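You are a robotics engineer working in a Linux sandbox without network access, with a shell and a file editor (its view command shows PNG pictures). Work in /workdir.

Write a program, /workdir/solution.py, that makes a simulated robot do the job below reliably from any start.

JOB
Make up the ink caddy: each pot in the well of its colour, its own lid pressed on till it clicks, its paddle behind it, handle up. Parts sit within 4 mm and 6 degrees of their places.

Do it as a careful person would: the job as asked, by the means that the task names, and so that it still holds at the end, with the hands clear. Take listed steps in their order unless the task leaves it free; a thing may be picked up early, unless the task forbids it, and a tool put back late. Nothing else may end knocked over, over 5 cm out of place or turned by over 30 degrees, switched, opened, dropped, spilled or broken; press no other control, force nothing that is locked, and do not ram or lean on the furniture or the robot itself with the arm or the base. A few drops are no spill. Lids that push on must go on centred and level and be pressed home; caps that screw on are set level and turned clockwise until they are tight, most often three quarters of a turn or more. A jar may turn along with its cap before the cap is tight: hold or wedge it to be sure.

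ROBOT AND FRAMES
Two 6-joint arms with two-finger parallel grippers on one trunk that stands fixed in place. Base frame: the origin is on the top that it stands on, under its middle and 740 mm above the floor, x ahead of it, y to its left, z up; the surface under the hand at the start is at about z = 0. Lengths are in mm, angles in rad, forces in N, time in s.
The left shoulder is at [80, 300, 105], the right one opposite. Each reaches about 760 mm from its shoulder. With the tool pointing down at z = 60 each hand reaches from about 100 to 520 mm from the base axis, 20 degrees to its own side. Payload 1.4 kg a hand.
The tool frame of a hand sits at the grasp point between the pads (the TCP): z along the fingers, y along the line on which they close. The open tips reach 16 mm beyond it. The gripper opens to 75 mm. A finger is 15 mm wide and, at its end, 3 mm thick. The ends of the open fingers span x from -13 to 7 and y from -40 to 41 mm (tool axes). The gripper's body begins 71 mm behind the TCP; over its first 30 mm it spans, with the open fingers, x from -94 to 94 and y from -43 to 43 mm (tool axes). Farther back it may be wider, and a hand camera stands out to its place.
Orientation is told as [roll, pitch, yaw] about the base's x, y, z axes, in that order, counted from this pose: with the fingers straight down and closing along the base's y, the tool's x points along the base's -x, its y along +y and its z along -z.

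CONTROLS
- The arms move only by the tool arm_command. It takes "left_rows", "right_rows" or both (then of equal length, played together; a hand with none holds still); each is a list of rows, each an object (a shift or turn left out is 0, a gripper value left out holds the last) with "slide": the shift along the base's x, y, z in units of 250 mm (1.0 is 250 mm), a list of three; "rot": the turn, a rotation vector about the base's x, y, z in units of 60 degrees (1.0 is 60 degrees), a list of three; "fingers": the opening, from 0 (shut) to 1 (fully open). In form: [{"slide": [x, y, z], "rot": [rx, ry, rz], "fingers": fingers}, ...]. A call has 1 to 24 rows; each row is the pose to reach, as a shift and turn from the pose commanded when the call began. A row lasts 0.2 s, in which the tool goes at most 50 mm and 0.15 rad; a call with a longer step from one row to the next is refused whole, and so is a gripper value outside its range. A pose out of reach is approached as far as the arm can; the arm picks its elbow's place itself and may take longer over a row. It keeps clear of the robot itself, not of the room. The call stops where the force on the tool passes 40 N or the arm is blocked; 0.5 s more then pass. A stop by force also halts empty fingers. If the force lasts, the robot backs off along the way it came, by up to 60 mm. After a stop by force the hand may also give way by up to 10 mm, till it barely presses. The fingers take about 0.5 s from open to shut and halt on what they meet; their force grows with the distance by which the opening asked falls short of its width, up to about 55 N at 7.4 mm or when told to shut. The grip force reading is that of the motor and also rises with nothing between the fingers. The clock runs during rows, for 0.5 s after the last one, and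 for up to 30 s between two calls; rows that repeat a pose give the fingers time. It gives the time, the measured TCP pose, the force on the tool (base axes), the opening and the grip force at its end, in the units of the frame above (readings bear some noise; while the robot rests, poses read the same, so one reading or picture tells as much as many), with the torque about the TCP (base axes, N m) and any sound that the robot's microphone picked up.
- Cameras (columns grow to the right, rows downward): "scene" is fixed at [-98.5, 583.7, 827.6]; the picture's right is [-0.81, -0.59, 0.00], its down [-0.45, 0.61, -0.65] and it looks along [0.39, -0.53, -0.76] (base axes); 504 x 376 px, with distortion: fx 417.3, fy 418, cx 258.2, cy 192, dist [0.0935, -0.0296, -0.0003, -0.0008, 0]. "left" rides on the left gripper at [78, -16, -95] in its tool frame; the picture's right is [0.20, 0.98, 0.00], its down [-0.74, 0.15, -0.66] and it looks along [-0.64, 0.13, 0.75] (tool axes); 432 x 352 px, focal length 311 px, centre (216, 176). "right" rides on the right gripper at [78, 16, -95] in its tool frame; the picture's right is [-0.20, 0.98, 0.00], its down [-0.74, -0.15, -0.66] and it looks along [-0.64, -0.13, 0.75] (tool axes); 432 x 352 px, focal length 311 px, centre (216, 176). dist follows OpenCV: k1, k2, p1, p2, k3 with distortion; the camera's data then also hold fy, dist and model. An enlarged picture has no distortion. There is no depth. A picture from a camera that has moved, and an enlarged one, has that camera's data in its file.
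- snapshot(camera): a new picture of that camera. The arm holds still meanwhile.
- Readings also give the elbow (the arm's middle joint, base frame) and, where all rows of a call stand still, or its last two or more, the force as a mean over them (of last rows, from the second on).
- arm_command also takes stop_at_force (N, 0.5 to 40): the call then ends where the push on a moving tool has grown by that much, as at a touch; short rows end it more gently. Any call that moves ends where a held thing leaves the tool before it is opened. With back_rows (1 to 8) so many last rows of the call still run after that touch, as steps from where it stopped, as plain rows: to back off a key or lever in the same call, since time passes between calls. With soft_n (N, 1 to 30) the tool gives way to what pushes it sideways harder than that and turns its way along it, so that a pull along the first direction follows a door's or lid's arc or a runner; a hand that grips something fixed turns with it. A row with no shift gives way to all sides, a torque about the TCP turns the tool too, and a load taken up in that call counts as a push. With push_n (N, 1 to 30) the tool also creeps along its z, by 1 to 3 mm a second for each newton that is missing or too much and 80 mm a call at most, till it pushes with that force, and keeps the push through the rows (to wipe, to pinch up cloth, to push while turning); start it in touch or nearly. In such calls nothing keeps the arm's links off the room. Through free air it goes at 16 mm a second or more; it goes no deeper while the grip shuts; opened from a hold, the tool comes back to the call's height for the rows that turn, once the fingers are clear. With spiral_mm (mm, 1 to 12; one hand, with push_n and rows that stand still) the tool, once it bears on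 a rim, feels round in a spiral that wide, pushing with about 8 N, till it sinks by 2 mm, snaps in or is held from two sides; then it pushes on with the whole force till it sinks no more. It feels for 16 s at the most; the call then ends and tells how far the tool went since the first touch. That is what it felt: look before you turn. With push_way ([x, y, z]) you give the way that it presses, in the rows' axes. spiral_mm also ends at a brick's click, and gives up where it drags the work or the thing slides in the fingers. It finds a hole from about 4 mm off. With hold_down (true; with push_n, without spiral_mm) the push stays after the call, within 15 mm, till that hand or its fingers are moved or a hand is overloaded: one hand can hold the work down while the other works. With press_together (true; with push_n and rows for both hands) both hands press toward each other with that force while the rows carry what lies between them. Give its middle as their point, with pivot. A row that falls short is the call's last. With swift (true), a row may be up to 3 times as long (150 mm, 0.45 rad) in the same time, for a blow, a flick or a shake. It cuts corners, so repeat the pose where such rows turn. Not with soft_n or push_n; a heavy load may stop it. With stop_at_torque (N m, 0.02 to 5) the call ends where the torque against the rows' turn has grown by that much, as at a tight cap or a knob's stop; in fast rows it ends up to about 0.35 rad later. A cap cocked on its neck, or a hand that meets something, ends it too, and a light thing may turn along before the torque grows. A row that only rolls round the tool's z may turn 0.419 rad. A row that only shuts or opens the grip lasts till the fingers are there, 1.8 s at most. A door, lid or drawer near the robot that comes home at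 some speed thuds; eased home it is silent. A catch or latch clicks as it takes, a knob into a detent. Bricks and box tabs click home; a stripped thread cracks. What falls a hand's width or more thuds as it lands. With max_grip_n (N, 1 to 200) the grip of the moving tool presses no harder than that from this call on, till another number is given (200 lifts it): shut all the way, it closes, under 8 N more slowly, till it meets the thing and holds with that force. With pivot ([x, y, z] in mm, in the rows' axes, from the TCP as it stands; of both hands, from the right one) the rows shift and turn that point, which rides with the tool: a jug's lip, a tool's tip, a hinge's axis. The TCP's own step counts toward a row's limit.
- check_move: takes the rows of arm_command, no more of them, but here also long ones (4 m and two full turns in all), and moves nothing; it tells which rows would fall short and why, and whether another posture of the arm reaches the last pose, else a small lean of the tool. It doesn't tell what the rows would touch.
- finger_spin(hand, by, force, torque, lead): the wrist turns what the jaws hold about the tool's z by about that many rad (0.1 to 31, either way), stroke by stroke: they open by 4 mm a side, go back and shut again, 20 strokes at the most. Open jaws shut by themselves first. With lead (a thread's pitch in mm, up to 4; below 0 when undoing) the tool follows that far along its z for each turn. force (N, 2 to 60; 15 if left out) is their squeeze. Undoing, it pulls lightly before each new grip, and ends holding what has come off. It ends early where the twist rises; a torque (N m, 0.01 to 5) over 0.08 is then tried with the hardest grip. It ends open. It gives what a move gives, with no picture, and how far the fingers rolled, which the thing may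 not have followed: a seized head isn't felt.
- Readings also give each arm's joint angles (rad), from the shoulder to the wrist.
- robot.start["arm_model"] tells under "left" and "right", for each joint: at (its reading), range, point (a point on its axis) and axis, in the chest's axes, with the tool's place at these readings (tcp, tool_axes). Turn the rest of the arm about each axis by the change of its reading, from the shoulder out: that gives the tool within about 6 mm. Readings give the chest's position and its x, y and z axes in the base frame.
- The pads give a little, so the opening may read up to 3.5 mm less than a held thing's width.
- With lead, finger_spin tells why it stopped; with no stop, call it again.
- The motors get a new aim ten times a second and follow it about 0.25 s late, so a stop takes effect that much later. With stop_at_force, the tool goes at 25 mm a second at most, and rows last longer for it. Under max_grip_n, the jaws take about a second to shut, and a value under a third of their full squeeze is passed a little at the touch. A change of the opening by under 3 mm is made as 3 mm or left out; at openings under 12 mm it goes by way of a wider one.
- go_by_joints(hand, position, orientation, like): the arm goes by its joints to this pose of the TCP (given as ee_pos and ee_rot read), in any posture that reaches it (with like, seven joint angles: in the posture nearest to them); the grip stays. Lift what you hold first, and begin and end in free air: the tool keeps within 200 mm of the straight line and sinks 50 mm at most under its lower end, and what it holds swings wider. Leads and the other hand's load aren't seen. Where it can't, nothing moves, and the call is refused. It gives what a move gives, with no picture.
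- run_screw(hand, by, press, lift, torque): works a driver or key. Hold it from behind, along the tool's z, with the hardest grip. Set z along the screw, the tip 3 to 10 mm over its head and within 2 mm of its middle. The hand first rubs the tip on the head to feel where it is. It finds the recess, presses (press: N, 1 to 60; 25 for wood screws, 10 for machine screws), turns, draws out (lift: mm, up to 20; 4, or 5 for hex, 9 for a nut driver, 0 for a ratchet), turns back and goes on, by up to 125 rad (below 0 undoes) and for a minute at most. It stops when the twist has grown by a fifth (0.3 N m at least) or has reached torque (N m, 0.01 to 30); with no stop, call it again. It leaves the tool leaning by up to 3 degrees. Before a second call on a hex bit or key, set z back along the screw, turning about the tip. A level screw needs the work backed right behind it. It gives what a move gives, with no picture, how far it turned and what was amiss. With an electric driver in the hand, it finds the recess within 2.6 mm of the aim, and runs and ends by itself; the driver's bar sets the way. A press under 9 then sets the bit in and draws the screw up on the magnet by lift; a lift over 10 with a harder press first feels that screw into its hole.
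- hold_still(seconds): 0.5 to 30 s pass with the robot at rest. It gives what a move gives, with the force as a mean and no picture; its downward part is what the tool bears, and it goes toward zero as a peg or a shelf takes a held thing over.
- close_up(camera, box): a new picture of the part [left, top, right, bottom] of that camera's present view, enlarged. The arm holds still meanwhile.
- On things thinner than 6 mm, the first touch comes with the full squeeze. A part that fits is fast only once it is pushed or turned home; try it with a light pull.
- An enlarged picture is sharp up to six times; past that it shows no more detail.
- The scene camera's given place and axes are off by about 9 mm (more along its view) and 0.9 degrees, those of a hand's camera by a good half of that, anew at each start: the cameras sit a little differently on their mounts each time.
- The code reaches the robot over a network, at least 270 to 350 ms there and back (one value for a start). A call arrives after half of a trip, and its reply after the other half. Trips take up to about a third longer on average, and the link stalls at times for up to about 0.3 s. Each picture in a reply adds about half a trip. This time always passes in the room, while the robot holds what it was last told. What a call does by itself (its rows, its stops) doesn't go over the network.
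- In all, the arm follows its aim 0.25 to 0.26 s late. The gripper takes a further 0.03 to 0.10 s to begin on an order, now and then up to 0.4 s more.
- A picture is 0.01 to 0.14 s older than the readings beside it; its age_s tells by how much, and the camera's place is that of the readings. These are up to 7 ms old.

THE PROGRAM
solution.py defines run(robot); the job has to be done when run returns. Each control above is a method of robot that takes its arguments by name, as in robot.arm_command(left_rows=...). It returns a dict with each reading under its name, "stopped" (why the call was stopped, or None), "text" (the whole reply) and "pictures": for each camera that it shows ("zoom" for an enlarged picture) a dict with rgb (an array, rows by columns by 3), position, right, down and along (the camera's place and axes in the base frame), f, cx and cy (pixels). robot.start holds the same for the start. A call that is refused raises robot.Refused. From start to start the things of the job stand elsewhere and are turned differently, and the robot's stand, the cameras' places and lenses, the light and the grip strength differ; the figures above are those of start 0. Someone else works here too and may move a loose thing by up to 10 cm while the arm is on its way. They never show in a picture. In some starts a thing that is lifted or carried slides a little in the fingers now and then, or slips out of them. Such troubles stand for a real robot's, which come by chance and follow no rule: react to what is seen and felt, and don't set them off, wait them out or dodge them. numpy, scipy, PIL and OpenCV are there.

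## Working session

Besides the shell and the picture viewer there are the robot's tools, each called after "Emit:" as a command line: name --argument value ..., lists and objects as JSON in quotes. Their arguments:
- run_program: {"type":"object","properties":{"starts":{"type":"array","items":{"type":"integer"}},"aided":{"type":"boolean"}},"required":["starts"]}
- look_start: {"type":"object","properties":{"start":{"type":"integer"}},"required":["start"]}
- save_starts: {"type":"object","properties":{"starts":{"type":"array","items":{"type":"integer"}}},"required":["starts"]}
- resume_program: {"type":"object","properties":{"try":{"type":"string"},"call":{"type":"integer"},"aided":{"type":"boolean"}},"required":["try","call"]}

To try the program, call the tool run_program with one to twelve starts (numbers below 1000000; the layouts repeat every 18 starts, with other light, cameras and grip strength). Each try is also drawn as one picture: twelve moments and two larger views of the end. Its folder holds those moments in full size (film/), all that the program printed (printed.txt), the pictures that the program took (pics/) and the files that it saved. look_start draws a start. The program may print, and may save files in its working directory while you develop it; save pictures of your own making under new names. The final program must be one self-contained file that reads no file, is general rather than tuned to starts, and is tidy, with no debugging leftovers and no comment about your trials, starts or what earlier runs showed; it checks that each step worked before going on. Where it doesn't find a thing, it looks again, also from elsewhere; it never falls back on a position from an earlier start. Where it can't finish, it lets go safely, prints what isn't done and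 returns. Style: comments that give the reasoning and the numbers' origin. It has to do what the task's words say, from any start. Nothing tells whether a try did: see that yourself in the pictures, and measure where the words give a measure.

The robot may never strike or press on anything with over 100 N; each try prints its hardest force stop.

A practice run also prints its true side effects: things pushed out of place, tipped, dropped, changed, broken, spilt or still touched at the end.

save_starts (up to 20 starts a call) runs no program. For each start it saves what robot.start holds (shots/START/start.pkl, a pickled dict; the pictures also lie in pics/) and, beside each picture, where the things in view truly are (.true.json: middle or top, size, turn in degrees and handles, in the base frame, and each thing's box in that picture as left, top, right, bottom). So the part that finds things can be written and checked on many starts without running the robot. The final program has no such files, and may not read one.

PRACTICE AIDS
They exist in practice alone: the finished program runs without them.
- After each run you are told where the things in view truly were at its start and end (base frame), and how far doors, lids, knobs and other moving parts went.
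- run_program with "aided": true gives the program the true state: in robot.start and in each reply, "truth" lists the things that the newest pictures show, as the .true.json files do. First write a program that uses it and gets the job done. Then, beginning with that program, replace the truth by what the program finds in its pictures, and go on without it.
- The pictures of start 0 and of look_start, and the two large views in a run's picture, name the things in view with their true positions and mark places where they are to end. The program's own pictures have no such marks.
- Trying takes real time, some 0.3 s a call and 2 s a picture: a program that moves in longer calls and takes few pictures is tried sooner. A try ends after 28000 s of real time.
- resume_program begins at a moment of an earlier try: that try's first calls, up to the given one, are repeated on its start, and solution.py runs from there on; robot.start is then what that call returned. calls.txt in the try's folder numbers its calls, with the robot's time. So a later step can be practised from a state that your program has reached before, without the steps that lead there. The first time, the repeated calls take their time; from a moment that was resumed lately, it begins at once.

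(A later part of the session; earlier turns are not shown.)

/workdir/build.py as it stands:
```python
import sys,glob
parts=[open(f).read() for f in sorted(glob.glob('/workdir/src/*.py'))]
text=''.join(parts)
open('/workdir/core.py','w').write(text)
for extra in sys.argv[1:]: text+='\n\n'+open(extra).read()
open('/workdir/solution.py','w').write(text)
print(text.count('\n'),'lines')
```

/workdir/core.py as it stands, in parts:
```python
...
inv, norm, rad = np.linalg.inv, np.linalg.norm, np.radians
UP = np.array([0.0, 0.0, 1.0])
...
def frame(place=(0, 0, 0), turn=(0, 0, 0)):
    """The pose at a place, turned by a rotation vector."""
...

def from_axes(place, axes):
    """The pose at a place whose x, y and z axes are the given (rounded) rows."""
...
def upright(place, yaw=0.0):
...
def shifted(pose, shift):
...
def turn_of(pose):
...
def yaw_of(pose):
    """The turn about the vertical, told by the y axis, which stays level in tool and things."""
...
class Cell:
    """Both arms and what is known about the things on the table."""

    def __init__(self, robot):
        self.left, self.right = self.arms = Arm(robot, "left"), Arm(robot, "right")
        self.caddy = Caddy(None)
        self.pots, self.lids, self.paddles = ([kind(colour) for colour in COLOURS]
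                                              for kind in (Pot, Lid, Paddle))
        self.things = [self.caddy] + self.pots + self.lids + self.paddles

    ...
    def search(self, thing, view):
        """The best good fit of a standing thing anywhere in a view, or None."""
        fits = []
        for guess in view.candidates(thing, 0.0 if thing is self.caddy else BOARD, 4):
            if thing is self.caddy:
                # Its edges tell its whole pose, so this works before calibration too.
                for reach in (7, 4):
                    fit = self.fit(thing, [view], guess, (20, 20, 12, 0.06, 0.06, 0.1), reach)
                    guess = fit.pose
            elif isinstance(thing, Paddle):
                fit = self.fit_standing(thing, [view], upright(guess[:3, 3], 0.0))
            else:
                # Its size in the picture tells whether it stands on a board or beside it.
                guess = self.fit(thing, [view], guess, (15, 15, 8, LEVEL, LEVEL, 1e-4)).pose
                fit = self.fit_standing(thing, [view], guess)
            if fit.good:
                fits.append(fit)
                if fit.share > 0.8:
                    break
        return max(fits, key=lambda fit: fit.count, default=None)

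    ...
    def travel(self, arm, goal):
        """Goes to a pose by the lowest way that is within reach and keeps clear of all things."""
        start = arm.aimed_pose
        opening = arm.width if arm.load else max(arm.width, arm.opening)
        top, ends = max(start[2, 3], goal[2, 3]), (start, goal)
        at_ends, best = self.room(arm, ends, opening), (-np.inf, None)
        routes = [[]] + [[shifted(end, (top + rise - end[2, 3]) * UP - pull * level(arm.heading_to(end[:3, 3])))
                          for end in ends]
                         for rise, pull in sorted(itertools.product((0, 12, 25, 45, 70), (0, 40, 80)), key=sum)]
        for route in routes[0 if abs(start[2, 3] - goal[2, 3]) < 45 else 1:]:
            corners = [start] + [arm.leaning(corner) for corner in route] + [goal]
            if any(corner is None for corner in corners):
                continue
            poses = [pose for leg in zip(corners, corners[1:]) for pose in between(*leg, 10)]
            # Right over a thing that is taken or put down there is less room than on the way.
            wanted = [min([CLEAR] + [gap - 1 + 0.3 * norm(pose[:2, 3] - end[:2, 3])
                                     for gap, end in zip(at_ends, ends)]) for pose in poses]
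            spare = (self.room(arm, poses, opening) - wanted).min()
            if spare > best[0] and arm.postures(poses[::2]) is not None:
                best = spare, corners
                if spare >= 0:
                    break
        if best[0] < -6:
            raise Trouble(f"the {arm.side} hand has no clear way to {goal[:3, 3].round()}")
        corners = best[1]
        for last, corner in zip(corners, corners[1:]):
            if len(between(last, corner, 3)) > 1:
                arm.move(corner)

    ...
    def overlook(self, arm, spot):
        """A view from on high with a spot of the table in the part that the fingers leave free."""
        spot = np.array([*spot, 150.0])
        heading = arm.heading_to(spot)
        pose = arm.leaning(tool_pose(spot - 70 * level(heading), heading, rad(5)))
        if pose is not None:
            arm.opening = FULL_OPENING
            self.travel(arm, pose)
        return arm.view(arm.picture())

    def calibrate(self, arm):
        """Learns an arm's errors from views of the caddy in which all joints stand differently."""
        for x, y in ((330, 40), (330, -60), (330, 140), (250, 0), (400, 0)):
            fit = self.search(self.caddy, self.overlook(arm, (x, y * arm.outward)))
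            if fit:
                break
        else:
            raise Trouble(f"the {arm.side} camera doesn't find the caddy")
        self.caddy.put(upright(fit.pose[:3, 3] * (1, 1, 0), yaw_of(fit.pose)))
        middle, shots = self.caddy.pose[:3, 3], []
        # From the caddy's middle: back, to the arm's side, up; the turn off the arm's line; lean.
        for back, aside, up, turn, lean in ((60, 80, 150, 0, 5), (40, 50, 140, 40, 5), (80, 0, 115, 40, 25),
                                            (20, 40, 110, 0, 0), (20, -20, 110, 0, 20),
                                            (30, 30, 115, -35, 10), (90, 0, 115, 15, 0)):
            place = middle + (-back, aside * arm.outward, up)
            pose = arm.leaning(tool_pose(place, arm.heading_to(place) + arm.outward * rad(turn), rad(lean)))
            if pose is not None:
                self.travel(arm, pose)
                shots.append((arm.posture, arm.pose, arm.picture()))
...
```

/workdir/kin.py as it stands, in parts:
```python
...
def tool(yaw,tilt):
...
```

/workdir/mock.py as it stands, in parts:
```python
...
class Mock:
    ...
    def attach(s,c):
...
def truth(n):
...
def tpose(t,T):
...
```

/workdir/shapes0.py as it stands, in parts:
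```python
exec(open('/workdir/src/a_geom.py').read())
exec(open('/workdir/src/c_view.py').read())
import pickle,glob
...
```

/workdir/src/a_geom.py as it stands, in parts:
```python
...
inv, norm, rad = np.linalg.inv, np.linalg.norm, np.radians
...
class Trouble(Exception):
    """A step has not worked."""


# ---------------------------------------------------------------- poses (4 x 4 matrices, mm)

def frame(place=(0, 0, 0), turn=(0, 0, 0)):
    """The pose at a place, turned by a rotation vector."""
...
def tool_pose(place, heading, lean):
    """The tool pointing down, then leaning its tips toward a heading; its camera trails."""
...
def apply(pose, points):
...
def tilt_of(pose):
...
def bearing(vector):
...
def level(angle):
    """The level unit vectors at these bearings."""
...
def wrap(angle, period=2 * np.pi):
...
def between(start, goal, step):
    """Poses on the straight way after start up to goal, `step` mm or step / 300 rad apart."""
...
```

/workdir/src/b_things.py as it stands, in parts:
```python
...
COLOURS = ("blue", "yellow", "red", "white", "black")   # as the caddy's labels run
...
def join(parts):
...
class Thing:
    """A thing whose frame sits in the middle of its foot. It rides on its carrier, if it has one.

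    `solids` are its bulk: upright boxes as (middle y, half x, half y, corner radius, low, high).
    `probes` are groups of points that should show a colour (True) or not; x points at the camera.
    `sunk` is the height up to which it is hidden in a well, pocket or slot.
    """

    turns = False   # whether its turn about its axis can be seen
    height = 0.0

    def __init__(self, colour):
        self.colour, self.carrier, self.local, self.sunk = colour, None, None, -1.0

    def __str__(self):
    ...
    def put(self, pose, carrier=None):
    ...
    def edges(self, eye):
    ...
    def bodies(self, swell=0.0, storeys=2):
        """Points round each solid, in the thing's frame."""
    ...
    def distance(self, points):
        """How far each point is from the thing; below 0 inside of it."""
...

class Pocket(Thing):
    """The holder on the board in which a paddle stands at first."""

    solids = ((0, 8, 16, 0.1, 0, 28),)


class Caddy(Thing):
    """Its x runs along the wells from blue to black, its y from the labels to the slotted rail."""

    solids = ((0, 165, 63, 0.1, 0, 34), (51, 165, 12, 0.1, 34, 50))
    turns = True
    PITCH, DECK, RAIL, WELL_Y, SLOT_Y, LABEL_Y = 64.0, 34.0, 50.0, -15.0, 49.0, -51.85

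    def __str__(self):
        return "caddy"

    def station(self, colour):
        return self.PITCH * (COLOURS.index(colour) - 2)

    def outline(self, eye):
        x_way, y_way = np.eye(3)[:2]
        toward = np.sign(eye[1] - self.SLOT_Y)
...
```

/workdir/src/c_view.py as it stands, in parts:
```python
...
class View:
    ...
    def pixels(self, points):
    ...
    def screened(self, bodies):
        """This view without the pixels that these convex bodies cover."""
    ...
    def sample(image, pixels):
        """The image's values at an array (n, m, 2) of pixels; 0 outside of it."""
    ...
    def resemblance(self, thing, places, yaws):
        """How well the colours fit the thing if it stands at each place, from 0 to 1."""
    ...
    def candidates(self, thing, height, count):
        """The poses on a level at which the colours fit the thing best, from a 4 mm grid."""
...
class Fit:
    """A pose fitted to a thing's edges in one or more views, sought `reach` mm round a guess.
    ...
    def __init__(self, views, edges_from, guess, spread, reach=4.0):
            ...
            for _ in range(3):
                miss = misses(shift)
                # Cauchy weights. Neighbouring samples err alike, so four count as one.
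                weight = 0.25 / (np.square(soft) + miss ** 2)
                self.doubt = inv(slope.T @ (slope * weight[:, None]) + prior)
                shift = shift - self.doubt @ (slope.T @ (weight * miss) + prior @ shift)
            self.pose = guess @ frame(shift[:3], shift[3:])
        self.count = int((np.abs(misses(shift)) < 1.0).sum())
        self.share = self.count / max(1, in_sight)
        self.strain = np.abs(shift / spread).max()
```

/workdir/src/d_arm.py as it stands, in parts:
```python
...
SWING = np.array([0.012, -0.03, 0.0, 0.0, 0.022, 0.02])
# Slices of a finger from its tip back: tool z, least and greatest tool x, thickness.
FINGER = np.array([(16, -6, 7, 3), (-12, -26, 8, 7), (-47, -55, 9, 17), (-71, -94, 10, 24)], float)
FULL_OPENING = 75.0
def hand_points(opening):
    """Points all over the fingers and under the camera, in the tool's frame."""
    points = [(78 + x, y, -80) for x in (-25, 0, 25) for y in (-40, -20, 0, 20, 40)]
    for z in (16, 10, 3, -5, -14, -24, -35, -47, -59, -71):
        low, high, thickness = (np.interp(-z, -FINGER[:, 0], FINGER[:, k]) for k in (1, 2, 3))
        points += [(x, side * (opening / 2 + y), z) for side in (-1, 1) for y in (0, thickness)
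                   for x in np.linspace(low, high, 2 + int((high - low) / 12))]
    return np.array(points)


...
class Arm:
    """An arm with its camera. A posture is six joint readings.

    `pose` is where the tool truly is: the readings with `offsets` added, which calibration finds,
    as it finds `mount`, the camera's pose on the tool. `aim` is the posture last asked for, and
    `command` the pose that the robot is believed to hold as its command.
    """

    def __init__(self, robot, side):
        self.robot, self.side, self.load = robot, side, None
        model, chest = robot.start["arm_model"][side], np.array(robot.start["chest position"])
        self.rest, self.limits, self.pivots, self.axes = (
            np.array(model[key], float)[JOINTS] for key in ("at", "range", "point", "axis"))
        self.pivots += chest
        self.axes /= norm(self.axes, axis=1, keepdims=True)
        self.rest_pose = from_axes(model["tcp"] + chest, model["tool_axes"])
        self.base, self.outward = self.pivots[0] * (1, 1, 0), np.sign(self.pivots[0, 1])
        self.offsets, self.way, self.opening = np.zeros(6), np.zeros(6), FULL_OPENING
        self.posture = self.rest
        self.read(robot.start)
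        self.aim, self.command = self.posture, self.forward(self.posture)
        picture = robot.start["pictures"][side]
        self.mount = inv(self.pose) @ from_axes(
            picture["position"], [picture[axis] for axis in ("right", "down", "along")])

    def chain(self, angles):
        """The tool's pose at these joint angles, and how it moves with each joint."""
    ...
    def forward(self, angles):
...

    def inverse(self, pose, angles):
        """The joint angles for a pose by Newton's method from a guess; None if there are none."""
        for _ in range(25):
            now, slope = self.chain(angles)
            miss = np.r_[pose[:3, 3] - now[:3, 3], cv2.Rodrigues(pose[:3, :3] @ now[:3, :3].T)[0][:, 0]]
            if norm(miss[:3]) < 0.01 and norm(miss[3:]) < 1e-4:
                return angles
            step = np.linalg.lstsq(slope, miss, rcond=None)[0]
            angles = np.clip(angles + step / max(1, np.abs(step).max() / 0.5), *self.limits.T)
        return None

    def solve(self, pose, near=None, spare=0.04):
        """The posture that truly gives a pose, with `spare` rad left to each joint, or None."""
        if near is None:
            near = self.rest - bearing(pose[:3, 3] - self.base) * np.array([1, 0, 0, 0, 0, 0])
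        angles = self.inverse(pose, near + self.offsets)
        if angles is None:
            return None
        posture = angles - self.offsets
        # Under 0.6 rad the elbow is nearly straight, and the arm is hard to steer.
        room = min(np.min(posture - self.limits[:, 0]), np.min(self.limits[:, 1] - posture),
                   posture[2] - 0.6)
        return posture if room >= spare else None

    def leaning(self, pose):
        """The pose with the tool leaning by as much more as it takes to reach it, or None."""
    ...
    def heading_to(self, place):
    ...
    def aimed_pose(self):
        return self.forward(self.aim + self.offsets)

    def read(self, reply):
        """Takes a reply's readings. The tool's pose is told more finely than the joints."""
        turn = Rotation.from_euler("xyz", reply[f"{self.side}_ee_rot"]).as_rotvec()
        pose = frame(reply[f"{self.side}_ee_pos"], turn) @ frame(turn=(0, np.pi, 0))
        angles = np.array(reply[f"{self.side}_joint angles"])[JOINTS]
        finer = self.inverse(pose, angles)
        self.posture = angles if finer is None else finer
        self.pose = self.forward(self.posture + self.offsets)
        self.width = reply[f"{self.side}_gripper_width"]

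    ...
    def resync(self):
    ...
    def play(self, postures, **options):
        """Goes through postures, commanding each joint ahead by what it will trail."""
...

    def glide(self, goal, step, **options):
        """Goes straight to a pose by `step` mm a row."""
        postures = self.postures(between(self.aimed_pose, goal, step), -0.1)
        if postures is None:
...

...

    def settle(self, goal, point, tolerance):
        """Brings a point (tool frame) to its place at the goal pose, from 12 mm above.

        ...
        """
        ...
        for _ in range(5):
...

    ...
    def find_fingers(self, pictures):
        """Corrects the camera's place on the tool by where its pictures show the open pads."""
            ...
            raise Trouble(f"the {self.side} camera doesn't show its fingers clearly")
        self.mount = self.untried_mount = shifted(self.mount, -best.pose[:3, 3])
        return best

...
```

```bash
cd /workdir; cat fit4.py; cat t3.py; ls runs; ls shots | head -30
```

```text
from mock import *
V,g=pickle.load(open('V2.pkl','rb'))
def camof(p): return from_axes(p['position'],[p['right'],p['down'],p['along']])
def M(R,t):
    T=np.eye(4);T[:3,:3]=R;T[:3,3]=t;return T
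sets=[]
for s in (0,3,4):
  st=pickle.load(open(f'runs/005_start{s}/log.pkl','rb'))['start'];r=Mock(s);r.start=st;c=Cell(r)
  for a in c.arms:
    W=[v for v in V if v['s']==s and v['e']['side']==a.side and v['n']>.7]
    a.find_fingers([v['p'] for v in W[::3]])
    rows=[]
    for v in W:
        e=v['e'];q=a.inverse(M(e['R'],e['p']),e['q']);P,J=a.chain(q)
        rows.append(dict(q=q,P=P,J=J,way=np.sign(e['cq']-e['q']),C=M(v['Rc'],v['tc']),cam=M(v['R'],v['t'])))
    sets.append((s,a,rows))
def levers(a,q):
    turn,shift,piv,ax=np.eye(3),np.zeros(3),[],[]
    for p,x,t in zip(a.pivots,a.axes,q-a.rest):
        piv.append(turn@p+shift);ax.append(turn@x);turn=turn@cv2.Rodrigues(x*t)[0];shift=piv[-1]-turn@p
    hand=apply(a.forward(q),(0,0,-100));L=lambda v,j:-np.cross(ax[j],v)[2]/200
    return L(piv[2]-piv[1],1),L(piv[3]-piv[2],1),L(hand-piv[3],1),L(hand-piv[4],4)
for s,a,rows in sets:
    for w in rows: w['L']=levers(a,w['q'])
def run(terms,show=True):
    ng=12
    def res(x):
        G=x[:ng];out=[]
        for i,(s,a,rows) in enumerate(sets):
            y=x[ng+i*18:ng+i*18+18];cd=x[ng+108+3*(i//2):][:3]
            for w in rows:
                u,f,h,h5=w['L'];dq=y[:6].copy()
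                if 'sag' in terms: dq+=np.array([0,G[0]*u+G[1]*(f+h),G[2]*(f+h),G[3]*h,G[4]*h5,0])
                if 'play' in terms: dq+=G[5]*w['way']
                if 'gain' in terms: dq+=y[12:18]*(w['q']-a.rest)
                pred=a.forward(w['q']+rad(dq))@frame(y[9:12],rad(y[6:9]))@a.untried_mount
                if 'lam' in terms: pred=shifted(pred,-w['J'][:3,3]*rad(y[3])*G[6]-w['J'][:3,4]*rad(y[4])*G[7])
                if 'base' in terms: pred=shifted(pred,y[12:15]*5)
                if 'radial' in terms: pred=shifted(pred,y[12]*5*level(-w['q'][0]+a.rest[0])+y[13]*5*UP)
                obs=w['C']@upright((cd[0],cd[1],0),rad(cd[2]))@w['cam']
                A=np.array([0,0,130.]);out.append(np.r_[np.degrees(turn_of(obs@inv(pred)))/.2,(apply(obs,A)-apply(pred,A))/.6])
        return np.array(out)
    sp=np.r_[[3]*ng,np.tile([.7,.7,.7,3,3,3,.5,.5,.5,1,1,1]+[1]*6,6),[.4,.4,.3]*3]
    r=least_squares(lambda x:np.r_[res(x).ravel(),x/sp],np.zeros(len(sp)),max_nfev=6)
    E=res(r.x);print(terms,'deg',E[:,:3].std(0)*.2,'mm',E[:,3:].std(0)*.6,'G',r.x[:8],'cost',round(r.cost),'caddy',r.x[-9:])
    if show: print(r.x[ng:ng+108].reshape(6,18)[:,:15].round(1))
run(('sag','play'),0);run(('sag','play','lam'));run(('sag','play','base'));run(('sag','play','radial'),0)
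from mock import *
import sys,time
from PIL import Image
ims=[]
for d in sys.argv[1:]:
    D=pickle.load(open(f'runs/{d}/survey.pkl','rb'));n=int(d.split('start')[1])%18;T=truth(n)
    r=Mock(n);r.start=D['start'];c=Cell(r);t0=time.time()
    for k,w in enumerate(D['views']):
        v=View(w['pic'],w['camera']);v.open=w['open'].astype('f');im=(255*v.rgb**.7*(.6+.4*v.open[...,None])).astype('uint8');out=[]
        for t in c.pots+c.lids+c.paddles:
            P=tpose(t,T);t.sunk=31 if isinstance(t,Paddle) else -1
            f=c.search(t,v);px=v.pixels(apply(P,[[0,0,t.height*.6]]))[None];vis=v.sample(v.open,px)[0,0]>.5
            if f:
                e=f.pose[:3,3]-P[:3,3]
                out.append(f"{t.colour[:3]}{type(t).__name__[:3]}{'' if norm(e)<35 else '!FALSE'} {f.share:.1f}/{f.resemblance:.1f} {e[0]:.0f},{e[1]:.0f},{e[2]:.0f}")
                for u in v.pixels(apply(f.pose,t.edges(apply(inv(f.pose),v.eye))[0])): cv2.circle(im,tuple(np.clip(u,-9,999).astype(int)),0,(0,255,0),-1)
            elif vis: out.append(f"[miss {t}]")
        if k%6 in (1,2,3): print(n,k,' | '.join(out));ims.append(im)
        elif any('FALSE' in o for o in out): print(n,k,[o for o in out if 'FALSE' in o])
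    print(time.time()-t0)
Image.fromarray(np.vstack([np.hstack(ims[i:i+3]) for i in range(0,min(12,len(ims)),3)])).save('pics/m.png')
002_start1
003_start2
004_start2
005_start0
005_start3
005_start4
006_start3
007_start3
008_start3
008_start5
009_start13
010_start3
011_start1
011_start4
011_start7
012_start1
012_start4
012_start7
0
1
10
11
12
13
14
15
16
17
2
3
4
5
6
7
8
9
```

View /workdir/start0/pics/000_scene.png

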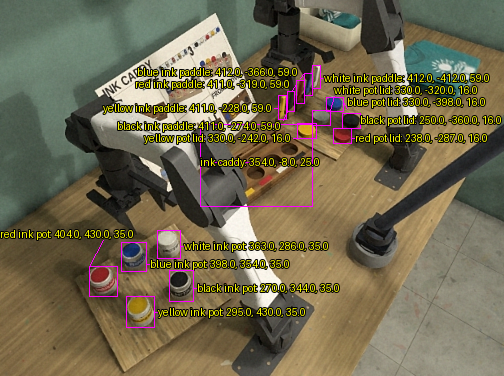

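```bash
cd /workdir; python3 - <<'EOF'
import re
p='src/d_arm.py';s=open(p).read()
s=s.replace('''# Slices of a finger''','''# The hand's weight bends the joints unseen, by so many rad for each mm of its lever about them.
SAG = rad([0, 0.22, 0.58, 1.23, 0.34, 0]) / 200
# Slices of a finger''')
s=s.replace('''    points = [(78 + x, y, -80) for x in (-25, 0, 25) for y in (-40, -20, 0, 20, 40)]
''','''    points = [(x, y, -71) for x in (34, 54, 74, 94) for y in (-43, -21, 0, 21, 43)]
''')
s=s.replace("Points all over the fingers and under the camera,","Points all over the fingers and under the gripper's body,")
s=s.replace('''    `pose` is where the tool truly is: the readings with `offsets` added, which calibration finds,
    as it finds `mount`, the camera's pose on the tool. `aim` is the posture last asked for, and
    `command` the pose that the robot is believed to hold as its command.
''','''    `pose` is where the tool truly is. Calibration finds what that takes: the `offsets` of the
    readings and the `stance` of the whole arm, and with them `mount`, the camera's pose on the
    tool. `aim` is the posture last asked for, `command` the pose that the robot is believed to
    hold as its command, and `way` the sense in which each joint last moved.
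''')
s=s.replace('''        self.posture = self.rest
''','''        self.posture, self.stance = self.rest, np.eye(4)
''')
s=s.replace('''        self.mount = inv(self.pose) @ from_axes(
''','''        self.mount = inv(self.command) @ from_axes(
''')
s=s.replace('''    def inverse(self''','''    def sag(self, angles):
        """What the joints give under the hand, whose weight sits 100 mm behind the TCP."""
        pose, slope = self.chain(angles)
        return -SAG * (slope[2] + np.cross(slope[3:].T, -100 * pose[:3, 2])[:, 2])

    def true_pose(self, posture):
        angles = posture + self.offsets
        return self.stance @ self.forward(angles + self.sag(angles))

    def inverse(self''')
s=s.replace('''        angles = self.inverse(pose, near + self.offsets)
        if angles is None:
            return None
        posture = angles - self.offsets
''','''        angles = self.inverse(inv(self.stance) @ pose, near + self.offsets)
        if angles is None:
            return None
        posture = angles - self.sag(angles) - self.offsets
''')
s=s.replace("return self.forward(self.aim + self.offsets)","return self.true_pose(self.aim)")
s=s.replace('''        self.pose = self.forward(self.posture + self.offsets)
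        self.width''','''        self.pose = self.true_pose(self.posture)
        self.width''')
s=s[:s.index("        self.mount = self.untried_mount")]+'''        self.mount = shifted(self.mount, -best.pose[:3, 3])

    def calibrate(self, sightings, caddy, mount):
        """Finds the errors of the arm and of the given mount that let all sightings agree.

        A sighting is a posture, the caddy's pose as the camera saw it, and that pose's doubt.
        Gives the caddy's pose and each sighting's miss, in standard deviations.
        """
        def adopt(x):
            # The first joint's offset can't be told from the caddy's place, so it stays 0. The
            # shoulder and the elbow always read about 0.4 degrees high.
            self.offsets = np.r_[0, x[:2] - 0.007, x[2:5]]
            self.mount, self.stance = frame(turn=x[5:8]) @ mount, frame(x[8] * UP)
            self.pose = self.true_pose(self.posture)
            return upright((*(caddy[:2, 3] + x[9:11]), 0), yaw_of(caddy) + x[11])

        def misses(x):
            back = inv(adopt(x))
            gaps = [back @ self.true_pose(posture) @ self.mount @ seen for posture, seen, _ in sightings]
            return np.array([white @ np.r_[gap[:3, 3], turn_of(gap)]
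                             for gap, white in zip(gaps, whiteners)])

        # The play of the joints leaves about 0.7 mm and 0.2 degrees unexplained.
        noise = np.diag(np.square([0.7] * 3 + [0.0035] * 3))
        whiteners = [inv(np.linalg.cholesky(doubt + noise)) for _, _, doubt in sightings]
        spread = np.array([0.005] * 2 + [0.05] * 3 + [0.01] * 3 + [2, 100, 100, 1])
        found = least_squares(lambda x: np.r_[misses(x).ravel(), x / spread], np.zeros(12),
                              x_scale=spread, loss="soft_l1", f_scale=2).x
        rest = np.sqrt(np.mean(misses(found) ** 2, axis=1))
        return adopt(found), rest
'''
open(p,'w').write(s)
EOF
sed -n 1,12p runs/012_start1/calls.txt; cat runs/012_start1/printed.txt | head -20; python3 - <<'EOF'
import json,glob
for f in sorted(glob.glob('/workdir/shots/0/pics/*scene.true.json')):
    d=json.load(open(f));print(d.keys())
    for t in d['things']: print({k:v for k,v in t.items() if k!='box'})
EOF
```

```text
1 1.3 s arm_command
2 2.8 s arm_command
3 5.9 s arm_command
4 8.9 s arm_command
5 13.6 s arm_command
6 13.9 s snapshot
7 16.6 s arm_command
8 17.0 s snapshot
9 20.2 s arm_command
10 20.5 s snapshot
11 23.0 s arm_command
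12 23.3 s snapshot
left [0.77 0.39 0.69 0.63 0.95 0.9  0.73] [ 0.   -0.3  -0.38 -2.06 -0.49  2.5 ] [ 69.83 -16.7  -92.32] [317.56 -20.09] -90.1 3.1
right [0.58 0.99 1.1  0.91 0.94 0.71 0.72] [ 0.   -0.85  1.92  3.54  2.16  0.1 ] [ 84.64  19.28 -93.51] [289.71 -26.69] -90.4 3.8
dict_keys(['time_s', 'things'])
{'name': 'ink caddy', 'centre': [354.0, -8.0, 25.0], 'size': [330.0, 126.0, 50.0], 'yaw': -99.0, 'tilt': 0, 'foot_top_z': [0.0, 50.0]}
{'name': 'blue ink pot', 'centre': [398.0, 354.0, 35.0], 'size': [45.0, 45.0, 52.0], 'yaw': -106.0, 'tilt': 0, 'foot_top_z': [9.0, 61.0]}
{'name': 'blue ink paddle', 'centre': [412.0, -366.0, 59.0], 'size': [20.0, 10.0, 100.0], 'yaw': -90.0, 'tilt': 2, 'foot_top_z': [9.0, 109.0]}
{'name': 'yellow ink pot', 'centre': [295.0, 430.0, 35.0], 'size': [45.0, 45.0, 52.0], 'yaw': -106.0, 'tilt': 0, 'foot_top_z': [9.0, 61.0]}
{'name': 'yellow ink paddle', 'centre': [411.0, -228.0, 59.0], 'size': [20.0, 10.0, 100.0], 'yaw': -90.0, 'tilt': 2, 'foot_top_z': [9.0, 109.0]}
{'name': 'red ink pot', 'centre': [404.0, 430.0, 35.0], 'size': [45.0, 45.0, 52.0], 'yaw': -106.0, 'tilt': 0, 'foot_top_z': [9.0, 61.0]}
{'name': 'red ink paddle', 'centre': [411.0, -319.0, 59.0], 'size': [20.0, 10.0, 100.0], 'yaw': -90.0, 'tilt': 3, 'foot_top_z': [9.0, 110.0]}
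{'name': 'white ink pot', 'centre': [363.0, 286.0, 35.0], 'size': [45.0, 45.0, 52.0], 'yaw': -106.0, 'tilt': 0, 'foot_top_z': [9.0, 61.0]}
{'name': 'white ink paddle', 'centre': [412.0, -412.0, 59.0], 'size': [20.0, 10.0, 100.0], 'yaw': -90.0, 'tilt': 2, 'foot_top_z': [9.0, 109.0]}
{'name': 'black ink pot', 'centre': [270.0, 344.0, 35.0], 'size': [45.0, 45.0, 52.0], 'yaw': -106.0, 'tilt': 0, 'foot_top_z': [9.0, 61.0]}
{'name': 'black ink paddle', 'centre': [411.0, -274.0, 59.0], 'size': [20.0, 10.0, 100.0], 'yaw': -90.0, 'tilt': 2, 'foot_top_z': [9.0, 109.0]}
{'name': 'blue pot lid', 'centre': [330.0, -398.0, 16.0], 'size': [50.0, 50.0, 14.0], 'yaw': -90.0, 'tilt': 0, 'foot_top_z': [9.0, 23.0]}
{'name': 'yellow pot lid', 'centre': [330.0, -242.0, 16.0], 'size': [50.0, 50.0, 14.0], 'yaw': -90.0, 'tilt': 0, 'foot_top_z': [9.0, 23.0]}
{'name': 'red pot lid', 'centre': [238.0, -287.0, 16.0], 'size': [50.0, 50.0, 14.0], 'yaw': -63.0, 'tilt': 0, 'foot_top_z': [9.0, 23.0]}
{'name': 'white pot lid', 'centre': [330.0, -320.0, 16.0], 'size': [50.0, 50.0, 14.0], 'yaw': -90.0, 'tilt': 0, 'foot_top_z': [9.0, 23.0]}
{'name': 'black pot lid', 'centre': [250.0, -360.0, 16.0], 'size': [50.0, 50.0, 14.0], 'yaw': -90.0, 'tilt': 0, 'foot_top_z': [9.0, 23.0]}
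```

```bash
cd /workdir; python3 - <<'EOF'
p='src/b_things.py';s=open(p).read()
a=s.index("class Pocket");b=s.index("class Caddy")
s=s[:a]+s[b:]
open(p,'w').write(s)
p='src/c_view.py';s=open(p).read()
s=s.replace('''        self.share = self.count / max(1, in_sight)
        self.strain = np.abs(shift / spread).max()
''','''        self.share = self.count / max(1, in_sight)
        self.visible = in_sight / sum(len(edges[0]) for edges in models)
        self.strain = np.abs(shift / spread).max()
''')
open(p,'w').write(s)
EOF
cat > src/e_cell.py <<'EOF'


# ---------------------------------------------------------------- seeing and getting about

BOARD = 9.0      # the height of the boards on which the parts lie
POCKET = 28.0    # how deep a paddle stands in its holder on the board
CARRY = 80.0     # loads travel this high, over the pots on the board (61) and in the caddy (67)
CLEAR = 14.0     # the room kept on the way; the tool strays by about 6 mm
# How far a thing may seem to be from level and from its height, after calibration.
LEVEL, HEIGHT = 0.007, 1.5
# Spots that an arm looks at to cover its half of the table; y counts to its own side.
SPOTS = ((300, 300), (380, 330), (300, 430), (380, 450), (230, 300), (360, 210), (220, 450),
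         (330, 540), (220, 150), (200, 0), (330, 60), (440, 300))


class Cell:
    """Both arms and what is known about the things on the table."""

    def __init__(self, robot):
        self.left, self.right = self.arms = Arm(robot, "left"), Arm(robot, "right")
        self.caddy = Caddy(None)
        self.pots, self.lids, self.paddles = ([kind(colour) for colour in COLOURS]
                                              for kind in (Pot, Lid, Paddle))
        self.parts = self.pots + self.lids + self.paddles

    def known(self, *besides):
        return [thing for thing in [self.caddy] + self.parts
                if thing.local is not None and thing not in besides]

    def fit(self, thing, view, guess, spread, reach=4.0):
        """A fit of the thing to what the other parts leave in sight of it."""
        def away(pose, height):
            return norm(apply(pose, height / 2 * UP) - view.eye)

        view = view.screened([apply(other.pose, body) for other in self.known(thing, self.caddy)
                              if thing is self.caddy or other.carrier in self.arms
                              or away(other.pose, other.height) < away(guess, thing.height)
                              for body in other.bodies(1.5)])
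        fit = Fit([view], thing.edges, guess, spread, reach)
        yaw = yaw_of(fit.pose) if thing is self.caddy else bearing(view.eye - fit.pose[:3, 3])
        fit.resemblance = view.resemblance(thing, fit.pose[None, :3, 3], np.array([yaw]))[0]
        fit.good = (fit.count >= 60 and fit.share > 0.6 if thing is self.caddy
                    else fit.count >= 20 and fit.share > 0.55 and fit.resemblance > 0.25)
        return fit

    def fit_standing(self, thing, view, guess, height, reach=4.0):
        """A fit of a thing that stands upright at a given height."""
        lean = 0.04 if isinstance(thing, Paddle) else LEVEL   # a paddle stands loosely
        spread = (10, 10, HEIGHT, lean, lean, 0.05 if thing.turns else 1e-4)
        return self.fit(thing, view, upright((*guess[:2, 3], height), yaw_of(guess)), spread, reach)

    def row_yaw(self):
        """The paddles stand edge to edge in a row, which tells their turn better than they do."""
        feet = np.array([paddle.pose[:2, 3] for paddle in self.paddles
                         if paddle.local is not None and not paddle.carrier])
        if len(feet) < 3:
            return None
        return wrap(bearing(np.linalg.svd(feet - feet.mean(0))[2][0]) - np.pi / 2, np.pi)

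    def search(self, thing, view):
        """The best good fit of a standing thing anywhere in a view, or None."""
        others = self.known(thing, self.caddy)
        free = view.screened([apply(other.pose, body) for other in others if type(other) is Pot
                              for body in other.bodies(1.5)])
        fits = []
        for guess in free.candidates(thing, 0.0 if thing is self.caddy else BOARD, 4):
            if thing is self.caddy:
                # Its edges tell its whole pose, so this works before calibration too.
                for reach in (7, 4):
                    fit = self.fit(thing, view, guess, (20, 20, 12, 0.06, 0.06, 0.1), reach)
                    guess = fit.pose
            elif isinstance(thing, Paddle):
                fit = self.fit_standing(thing, view, upright(guess[:3, 3], self.row_yaw() or 0.0), BOARD)
            else:
                # Its size in the picture tells whether it stands on a board or beside it.
                guess = self.fit(thing, view, guess, (15, 15, 8, LEVEL, LEVEL, 1e-4)).pose
                fit = self.fit_standing(thing, view, guess, BOARD * (guess[2, 3] > BOARD / 2))
            middle = apply(fit.pose, [thing.height / 2 * UP])
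            if fit.good and (thing is self.caddy or fit.visible > 0.55 and all(
                    other.distance(middle)[0] > thing.width / 4 for other in self.known(thing))):
                fits.append(fit)
                if fit.share > 0.8:
                    break
        return max(fits, key=lambda fit: fit.count, default=None)

    def locate(self, thing, view):
        """Brings a standing thing's pose up to date, if the view shows it where it was or elsewhere."""
        if thing.local is not None:
            fit = self.fit_standing(thing, view, thing.pose, thing.floor)
            if fit.good:
                thing.put(fit.pose, thing.carrier)
                return True
            if thing.carrier:
                return False
        fit = self.search(thing, view)
        if fit:
            thing.put(fit.pose)
            thing.floor = BOARD * (fit.pose[2, 3] > BOARD / 2) if thing.height else 0.0
        return bool(fit)

    def refresh(self, view, *besides):
        """Follows up the loose things that should be in full view, as they may have been moved."""
        for thing in self.known(self.caddy, *besides):
            corners = view.pixels(apply(thing.pose, np.vstack(thing.bodies())))
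            if not thing.carrier and view.sample(view.open, corners[None]).mean() > 0.8:
                self.locate(thing, view)

    def hunt(self, things, first):
        """Looks for things, round their last places and then everywhere; gives those not found."""
        near = [thing.pose[:2, 3] + shift for shift in ((0, 0), (-70, 0), (0, 80), (0, -80), (70, 0))
                for thing in things if thing.local is not None]
        visits = [(self.left if spot[1] > 0 else self.right, spot) for spot in near]
        visits += [(arm, (x, y * arm.outward)) for arm in (first, self.other(first)) for x, y in SPOTS]
        for arm, spot in visits:
            if things:
                view = self.overlook(arm, spot)
                self.refresh(view, *things)
                things = [thing for thing in things if not self.locate(thing, view)]
        return things

    def room(self, poses, points, *besides):
        """For each tool pose, how far points that ride on the tool stay from the things."""
        cloud = np.vstack([apply(pose, points) for pose in poses])
        gaps = [thing.distance(cloud) for thing in self.known(*besides)]
        return np.min(gaps + [np.full(len(cloud), 99.0)], axis=0).reshape(len(poses), -1).min(1)

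    def travel(self, arm, goal):
        """Goes to a pose by the shortest way that is within reach and keeps clear of all things."""
        points = np.vstack([hand_points(opening) for opening in (arm.width, max(arm.width, arm.opening))])
        if arm.load:
            points = np.vstack([points] + [apply(arm.load.local, body) for body in arm.load.bodies(0, 5)])
        ends = start, goal = arm.aimed_pose, goal
        top, at_ends, best = max(start[2, 3], goal[2, 3]), self.room(ends, points, arm.load), (-np.inf, None)
        routes = [[]] + [[shifted(end, (top + rise - end[2, 3]) * UP - pull * level(yaw_of(end))) for end in ends]
                         for rise, pull in sorted(itertools.product((0, 12, 25, 45, 70), (0, 40, 80)), key=sum)]
        for route in routes[0 if abs(start[2, 3] - goal[2, 3]) < 45 else 1:]:
            corners = [start] + [arm.leaning(corner) for corner in route] + [goal]
            if any(corner is None for corner in corners):
                continue
            poses = [pose for leg in zip(corners, corners[1:]) for pose in between(*leg, 10)]
            # Right over a thing that is taken or put down there is less room than on the way.
            wanted = [min([CLEAR] + [gap - 1 + 0.3 * norm(pose[:2, 3] - end[:2, 3])
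                                     for gap, end in zip(at_ends, ends)]) for pose in poses]
            spare = (self.room(poses, points, arm.load) - wanted).min()
            if spare > best[0] and arm.postures(poses[::2]) is not None:
                best = spare, corners
                if spare >= -2:
                    break
        if best[0] < -6:
            raise Trouble(f"the {arm.side} hand has no clear way to {goal[:3, 3].round()}")
        arm.move([corner for last, corner in zip(best[1], best[1][1:]) if len(between(last, corner, 3)) > 1]
                 or [goal])

    def other(self, arm):
        return self.right if arm is self.left else self.left

    def park(self, arm):
        place = np.array([210, 380 * arm.outward, 150])
        if norm(arm.pose[:3, 3] - place) > 30:
            self.travel(arm, tool_pose(place, arm.heading_to(place), rad(10)))

    def overlook(self, arm, spot):
        """A view from on high with a spot of the table in the part that the fingers leave free."""
        self.park(self.other(arm))
        spot = np.array([*spot, 150.0])
        heading = arm.heading_to(spot)
        lean = tilt_of(arm.pose @ frame(turn=(0, np.pi, 0))) if arm.load else rad(5)
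        for back in (70, 110, 150):
            pose = arm.leaning(tool_pose(spot - back * level(heading), heading, lean))
            if pose is not None:
                arm.opening = arm.opening if arm.load else FULL_OPENING
                self.travel(arm, pose)
                break
        return arm.view(arm.picture())

    def find_caddy(self, arm):
        for x, y in ((330, 40), (330, -60), (330, 140), (250, 0), (400, 0)):
            fit = self.search(self.caddy, self.overlook(arm, (x, y * arm.outward)))
            if fit:
                return self.caddy.put(upright(fit.pose[:3, 3] * (1, 1, 0), yaw_of(fit.pose)))
        raise Trouble(f"the {arm.side} camera doesn't find the caddy")

    def calibrate(self, arm):
        """Learns an arm's errors from views of the caddy in which all joints stand differently."""
        for _ in range(3):
            self.find_caddy(arm)
            middle, shots, sightings = self.caddy.pose[:3, 3], [], []
            # From the caddy's middle: back, to the arm's side, up; the turn off the arm's line; lean.
            for back, aside, up, turn, lean in ((60, 80, 150, 0, 5), (40, 50, 140, 40, 5), (80, 0, 115, 40, 25),
                                                (20, 40, 110, 0, 0), (20, -20, 110, 0, 20),
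                                                (30, 30, 115, -35, 10), (90, 0, 115, 15, 0)):
                place = middle + (-back, aside * arm.outward, up)
                pose = arm.leaning(tool_pose(place, arm.heading_to(place) + arm.outward * rad(turn), rad(lean)))
                if pose is not None:
                    self.travel(arm, pose)
                    shots.append((arm.posture, arm.picture()))
            arm.find_fingers([picture for _, picture in shots[::2]])
            mount = arm.mount
            for posture, picture in shots:
                view = arm.view(picture, arm.true_pose(posture))
                fit = self.fit(self.caddy, view, self.caddy.pose, (20, 20, 12, 0.06, 0.06, 0.1), 7)
                fit = fit if fit.share > 0.8 else self.search(self.caddy, view)
                if fit:
                    sightings.append((posture, inv(view.camera) @ fit.pose, fit.doubt))
                    pose, misses = arm.calibrate(sightings, fit.pose, mount)
                    self.caddy.put(pose)
            # The sightings don't agree if the caddy has been moved meanwhile.
            if len(sightings) >= 5 and misses.max() < 2.5:
                return misses
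        raise Trouble(f"the {arm.side} arm's views of the caddy don't agree")

    def survey(self):
        """Calibrates the arms and finds the parts."""
        for arm in self.arms:
            arm.move([arm.leaning(shifted(arm.pose, 30 * UP))])   # over the tops of the paddles
        self.calibrate(self.left)
        self.hunt(self.pots, self.left)
        seen = self.caddy.pose
        self.calibrate(self.right)
        # Each arm's readings are shifted by up to 15 mm; the caddy ties the right ones to the left.
        gap = seen @ inv(self.caddy.pose)
        if norm(seen[:3, 3] - self.caddy.pose[:3, 3]) < 45 and abs(yaw_of(gap)) < rad(3):
            self.right.stance, self.right.pose = gap @ self.right.stance, gap @ self.right.pose
            self.caddy.put(seen)
        for paddle in self.paddles:
            paddle.sunk = POCKET + 3
        self.hunt(self.paddles + self.lids, self.right)
        yaw = self.row_yaw()
        for paddle in self.known(self.caddy, *self.pots, *self.lids):
            paddle.put(upright(paddle.pose[:3, 3], yaw or 0.0))
EOF
python3 - <<'EOF'
p='/workdir/src/d_arm.py';s=open(p).read()
a=s.index("    def glide(");b=s.index("    def settle(")
s=s[:a]+'''    def glide(self, corners, step, **options):
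        """Goes straight from pose to pose by `step` mm a row."""
        legs = zip([self.aimed_pose] + corners, corners)
        postures = self.postures([pose for leg in legs for pose in between(*leg, step) + [leg[1]]], -0.1)
        if postures is None:
            raise Trouble(f"the {self.side} arm can't reach {corners[-1][:3, 3].round()}")
        return self.play(postures, **options)

    def move(self, corners, step=22.0, allowed=7.0):
        """Glides through free air, and makes up for it if the tool ends well off its goal."""
        for allowed in (allowed, 2.5 * allowed):
            if self.glide(corners, step)["stopped"]:
                break
            if norm(self.pose[:3, 3] - corners[-1][:3, 3]) < allowed:
                return
            self.resync()
            corners = corners[-1:]
        raise Trouble(f"the {self.side} hand was held up on its way to {corners[-1][:3, 3].round()}")

'''+s[b:]
open(p,'w').write(s)
p='/workdir/src/b_things.py';s=open(p).read()
s=s.replace('''        self.colour, self.carrier, self.local, self.sunk = colour, None, None, -1.0
''','''        self.colour, self.carrier, self.local, self.floor, self.sunk = colour, None, None, 0.0, -1.0
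''')
s=s.replace("    `sunk` is the height up to which it is hidden in a well, pocket or slot.","    `floor` is the height at which it stands, `sunk` how much of it a well, holder or slot hides.")
open(p,'w').write(s)
EOF
cat > src/f_job.py <<'EOF'


# ---------------------------------------------------------------- the job

GAP = 10.0    # a load is lined up this far over the mouth that it is to enter
BACK = 45.0   # from this far behind, the camera sees a spot under the hand
LEANS = rad(np.arange(10, 33, 4))   # leaning gives reach; past this the gripper's body gets too low


class Berth:
    """A place for a thing, on a carrier or on the table, that takes in `depth` mm of it."""

    def __init__(self, carrier, place, depth):
        self.carrier, self.place, self.depth = carrier, np.array(place, float), depth

    @property
    def pose(self):
        return self.carrier.pose @ upright(self.place, np.pi / 2) if self.carrier else frame(self.place)


def grip_on(thing, lean):
    """The tool's pose in the frame of the thing that it takes.

    The pads' lowest corner stands 5 mm short of the thing's axis, so that they bear on a line.
    """
    pose = tool_pose((0, 0, 0), 0.0, lean)
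    return shifted(pose, (-5, 0, thing.tips) - apply(pose, (7, 0, 16)))


class Job(Cell):
    def berth(self, thing):
        caddy = self.caddy
        x = caddy.station(thing.colour)
        if isinstance(thing, Pot):
            return Berth(caddy, (x, caddy.WELL_Y, caddy.DECK - caddy.WELL), caddy.WELL)
        if isinstance(thing, Lid):
            return Berth(self.pots[self.lids.index(thing)], (0, 0, 40), 12.0)
        return Berth(caddy, (x, caddy.SLOT_Y, caddy.RAIL - caddy.SLOT), caddy.SLOT)

    def heading(self, arm, thing, pose, grip):
        """The heading from which the hand best reaches a thing at a pose and over it, or None."""
        place, line = pose[:3, 3], arm.heading_to(pose[:3, 3])
        points, options = hand_points(thing.width + 16), []
        for turn in [wrap(yaw_of(pose) - line, np.pi)] if thing.turns else rad(np.arange(-70, 71, 10)):
            way = [upright((*place[:2], z), line + turn) @ grip for z in np.linspace(place[2], CARRY, 5)]
            if all(arm.solve(tool) is not None for tool in way[::4]):
                own = [part for part in self.known(self.caddy) if norm(part.pose[:2, 3] - place[:2]) < 10]
                room = self.room(way, points, self.caddy, thing, *own).min()
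                options += [(min(room, 12) - 2 * abs(turn), line + turn)] * int(room > 1)
        return max(options)[1] if options else None

    def lean_for(self, arm, thing, *poses):
        """The least lean with which an arm can hold a thing at all these poses, or None."""
        for lean in LEANS:
            if all(self.heading(arm, thing, pose, grip_on(thing, lean)) is not None for pose in poses):
                return lean
        return None

    def relays(self, thing):
        """Places at which one arm can leave a thing for the other."""
        if isinstance(thing, Paddle):
            return [self.berth(paddle) for paddle in self.paddles if all(
                norm(other.pose[:3, 3] - self.berth(paddle).pose[:3, 3]) > 20 for other in self.known(self.caddy))]
        spots = [np.array([x, y, 0.0]) for x in (190, 170, 150) for y in (0, -50, 50)]
        return [Berth(None, spot, 0.0) for spot in spots
                if self.room([frame(spot)], [10 * UP], thing)[0] > 70]

    def route(self, thing, berth):
        """The arm that takes the thing next, its lean, and where it puts the thing."""
        arms = sorted(self.arms, key=lambda arm: norm(berth.pose[:3, 3] - arm.base))
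        for arm in arms:
            lean = self.lean_for(arm, thing, thing.pose, berth.pose)
            if lean is not None:
                return arm, lean, berth
        options = []
        for relay in self.relays(thing):
            leans = (self.lean_for(arms[1], thing, thing.pose, relay.pose),
                     self.lean_for(arms[0], thing, relay.pose, berth.pose))
            if None not in leans:
                options.append((max(leans), arms[1], leans[0], relay))
        if not options:
            raise Trouble(f"the arms can't take the {thing} to its place")
        return min(options, key=lambda option: option[0])[1:]

    def pick(self, arm, thing, lean):
        self.park(self.other(arm))
        grip, arm.opening = grip_on(thing, lean), thing.width + 20

        def tool(height=None):
            # A paddle leans in its holder, so its handle counts, not its foot.
            x, y, _ = apply(thing.pose, (thing.tips + 10) * UP)
            return upright((x, y, height or thing.pose[2, 3]), heading) @ grip

        for _ in range(3):
            heading = self.heading(arm, thing, thing.pose, grip)
            if heading is None:
                raise Trouble(f"the {arm.side} hand can't get at the {thing}")
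            planned = tool()
            self.travel(arm, shifted(tool(CARRY), -BACK * level(heading)))
            view = arm.view(arm.picture())
            self.refresh(view, thing)
            if not self.locate(thing, view):
                raise Lost(f"the {thing} isn't where it was")
            if norm(tool()[:3, 3] - planned[:3, 3]) < 12:
                break
        else:
            raise Trouble(f"the {thing} doesn't stay in place")
        arm.move([tool(CARRY), shifted(tool(), (thing.height - thing.tips + 8) * UP)], 14)
        arm.move([tool()], 8, 2.5)
        arm.grip(0.0)
        # The pads give, so the opening reads up to 3.5 mm less than the thing's width.
        if not -5 < arm.width - thing.width < 3:
            raise Trouble(f"the {arm.side} hand has missed the {thing}")
        arm.load, depth, thing.sunk = thing, max(0, thing.sunk), -1.0
        thing.carrier, thing.local = arm, inv(grip)
        arm.resync()
        start = arm.aimed_pose
        arm.move([shifted(start, (depth + 6) * UP)], 6)
        arm.move([shifted(start, (CARRY - thing.floor) * UP)], 12)

    def sight_load(self, arm, view):
        """Measures how the thing sits in the hand. The pads fix its side and roll, little else."""
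        thing, fits = arm.load, []
        pivot = frame((thing.tips + 8) * UP)
        for drop, pitch in itertools.product((0, 7, 14), (0, 0.15, -0.15)):
            guess = shifted(thing.pose @ pivot @ frame(turn=(0, pitch, 0)) @ inv(pivot), -drop * UP)
            fits.append(self.fit(thing, view, guess, (5, 0.7, 5, 0.012, 0.1, 0.005), 4))
            if fits[-1].good and fits[-1].share > 0.75:
                break
        best = max(fits, key=lambda fit: (fit.good, fit.count))
        if not best.good:
            raise Trouble(f"the {thing} isn't seen in the {arm.side} hand")
        thing.put(best.pose, arm)

    def sight_berth(self, berth, view):
        """Measures where the caddy is, and for a lid its pot."""
        if berth.carrier is None:
            return True
        if not self.locate(self.caddy, view):
            return False
        return berth.carrier is self.caddy or self.locate(berth.carrier, view)

    def place(self, arm, thing, berth):
        def tool(lift):
            return upright(berth.pose[:3, 3] + lift * UP, heading) @ inv(thing.local)

        def over():
            return tool(CARRY - berth.pose[2, 3])

        def miss(lift):
            return thing.pose[:3, 3] - berth.pose[:3, 3] - lift * UP

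        for _ in range(3):
            heading = self.heading(arm, thing, berth.pose, inv(thing.local))
            if heading is None:
                raise Trouble(f"the {arm.side} hand can't reach the place for the {thing}")
            planned = berth.pose
            self.travel(arm, shifted(over(), -BACK * level(heading)))
            view = arm.view(arm.picture())
            self.sight_load(arm, view)
            if not self.sight_berth(berth, view):
                self.find_caddy(arm)
            elif norm(berth.pose[:3, 3] - planned[:3, 3]) < 12:
                break
        else:
            raise Trouble(f"the place for the {thing} isn't seen")
        if thing.turns:
            heading += wrap(yaw_of(berth.pose) - heading, np.pi)
        hover = berth.depth + GAP
        arm.move([over(), tool(hover)], 12)
        for _ in range(4 if berth.carrier else 0):
            view = arm.view(arm.picture())
            self.sight_load(arm, view)
            self.sight_berth(berth, view)
            if norm(miss(hover)[:2]) < 0.8 and tilt_of(thing.pose) < rad(1.5):
                break
            arm.settle(tool(hover), thing.local[:3, 3], 0.6)
        arm.glide([tool(-2)], 3)
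        thing.sunk = berth.depth
        self.sight_load(arm, arm.view(arm.picture()))
        self.seated = miss(0)
        self.release(arm, berth)

    def release(self, arm, berth):
        thing, arm.load = arm.load, None
        arm.resync()
        thing.put(upright(berth.pose[:3, 3] if berth.carrier else (*thing.pose[:2, 3], 0), yaw_of(thing.pose)),
                  berth.carrier)
        thing.floor = thing.pose[2, 3]
        arm.grip(thing.width + 10)
        arm.move([shifted(arm.pose, (thing.height - thing.tips + 12) * UP)], 8)

    def bring(self, thing):
        berth, stop = self.berth(thing), None
        while stop is not berth:
            arm, lean, stop = self.route(thing, berth)
            self.pick(arm, thing, lean)
            self.place(arm, thing, stop)
EOF
python3 - <<'EOF'
p='/workdir/src/b_things.py';s=open(p).read()
s=s.replace("    PITCH, DECK, RAIL, WELL_Y, SLOT_Y, LABEL_Y = 64.0, 34.0, 50.0, -15.0, 49.0, -51.85\n","    PITCH, DECK, RAIL, WELL_Y, SLOT_Y, LABEL_Y = 64.0, 34.0, 50.0, -15.0, 49.0, -51.85\n    WELL, SLOT = 21.0, 40.0   # their depths\n")
open(p,'w').write(s)
p='/workdir/src/a_geom.py';s=open(p).read()
s=s.replace('''    """A step has not worked."""
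''','''    """A step has not worked."""


class Lost(Trouble):
    """The thing that is being worked on has to be looked for."""
''')
open(p,'w').write(s)
EOF
cat > mock2.py <<'EOF'
from mock import *
import sys,time
for n in (map(int,sys.argv[1:]) if sys.argv[1:] else range(18)):
    r=Mock(n);c=Job(r);r.attach(c);T=truth(n);t0=time.time()
    for a in c.arms: a.move([a.leaning(shifted(a.pose,30*UP))])
    for t in [c.caddy]+c.parts:
        P=tpose(t,T)
        if P is None: print('no truth',t);continue
        t.put(P);t.floor=P[2,3]
        if isinstance(t,Paddle): t.sunk=31
    c.locate=lambda *a:True;c.refresh=lambda *a:None;c.sight_load=lambda *a:None
    for a in c.arms:
        a.view=lambda *k:None
        def grip(o,a=a,g=a.grip): g(o);a.width=max(a.width,cur.width)
        a.grip=grip
    out=[];route=c.route
    def rt(t,b):
        x=route(t,b);out[-1]+=f" {x[0].side[0]}{np.degrees(x[1]):.0f}";return x
    c.route=rt
    for group,arm in ((c.pots,c.left),(c.lids,c.right),(c.paddles,c.right)):
        for cur in sorted(group,key=lambda t:-norm(c.berth(t).pose[:3,3]-arm.base)):
            out.append(cur.colour[:3])
            try: c.bring(cur)
            except Trouble as e:
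                out[-1]+=f' !!{e}'
                for a in c.arms: a.load=None
                cur.put(c.berth(cur).pose,c.berth(cur).carrier)
        out.append('\n')
    print(n,c.caddy.pose[:2,3],r.calls,r.rows,round(time.time()-t0),'\n',','.join(out))
EOF
python3 build.py; python3 mock2.py 0 4 2>&1 | tail -20
```

```text
1180 lines
0 [354.  -8.] 198 1743 12 
 bla l22,whi l14,red l10,yel l10,blu l10,
,blu r22,yel r10,red r10,whi r10,bla r10,
,blu r18 l22,yel r18 l22,red r18,whi r10,bla r10,

4 [372.  -2.] 187 1645 12 
 blu l30,yel l18,red l10,whi l10,bla l10,
,bla r30,whi r18,red r10,yel r10,blu r10,
,bla r14 l10,whi r26,red r14,yel r10,blu r10,
```

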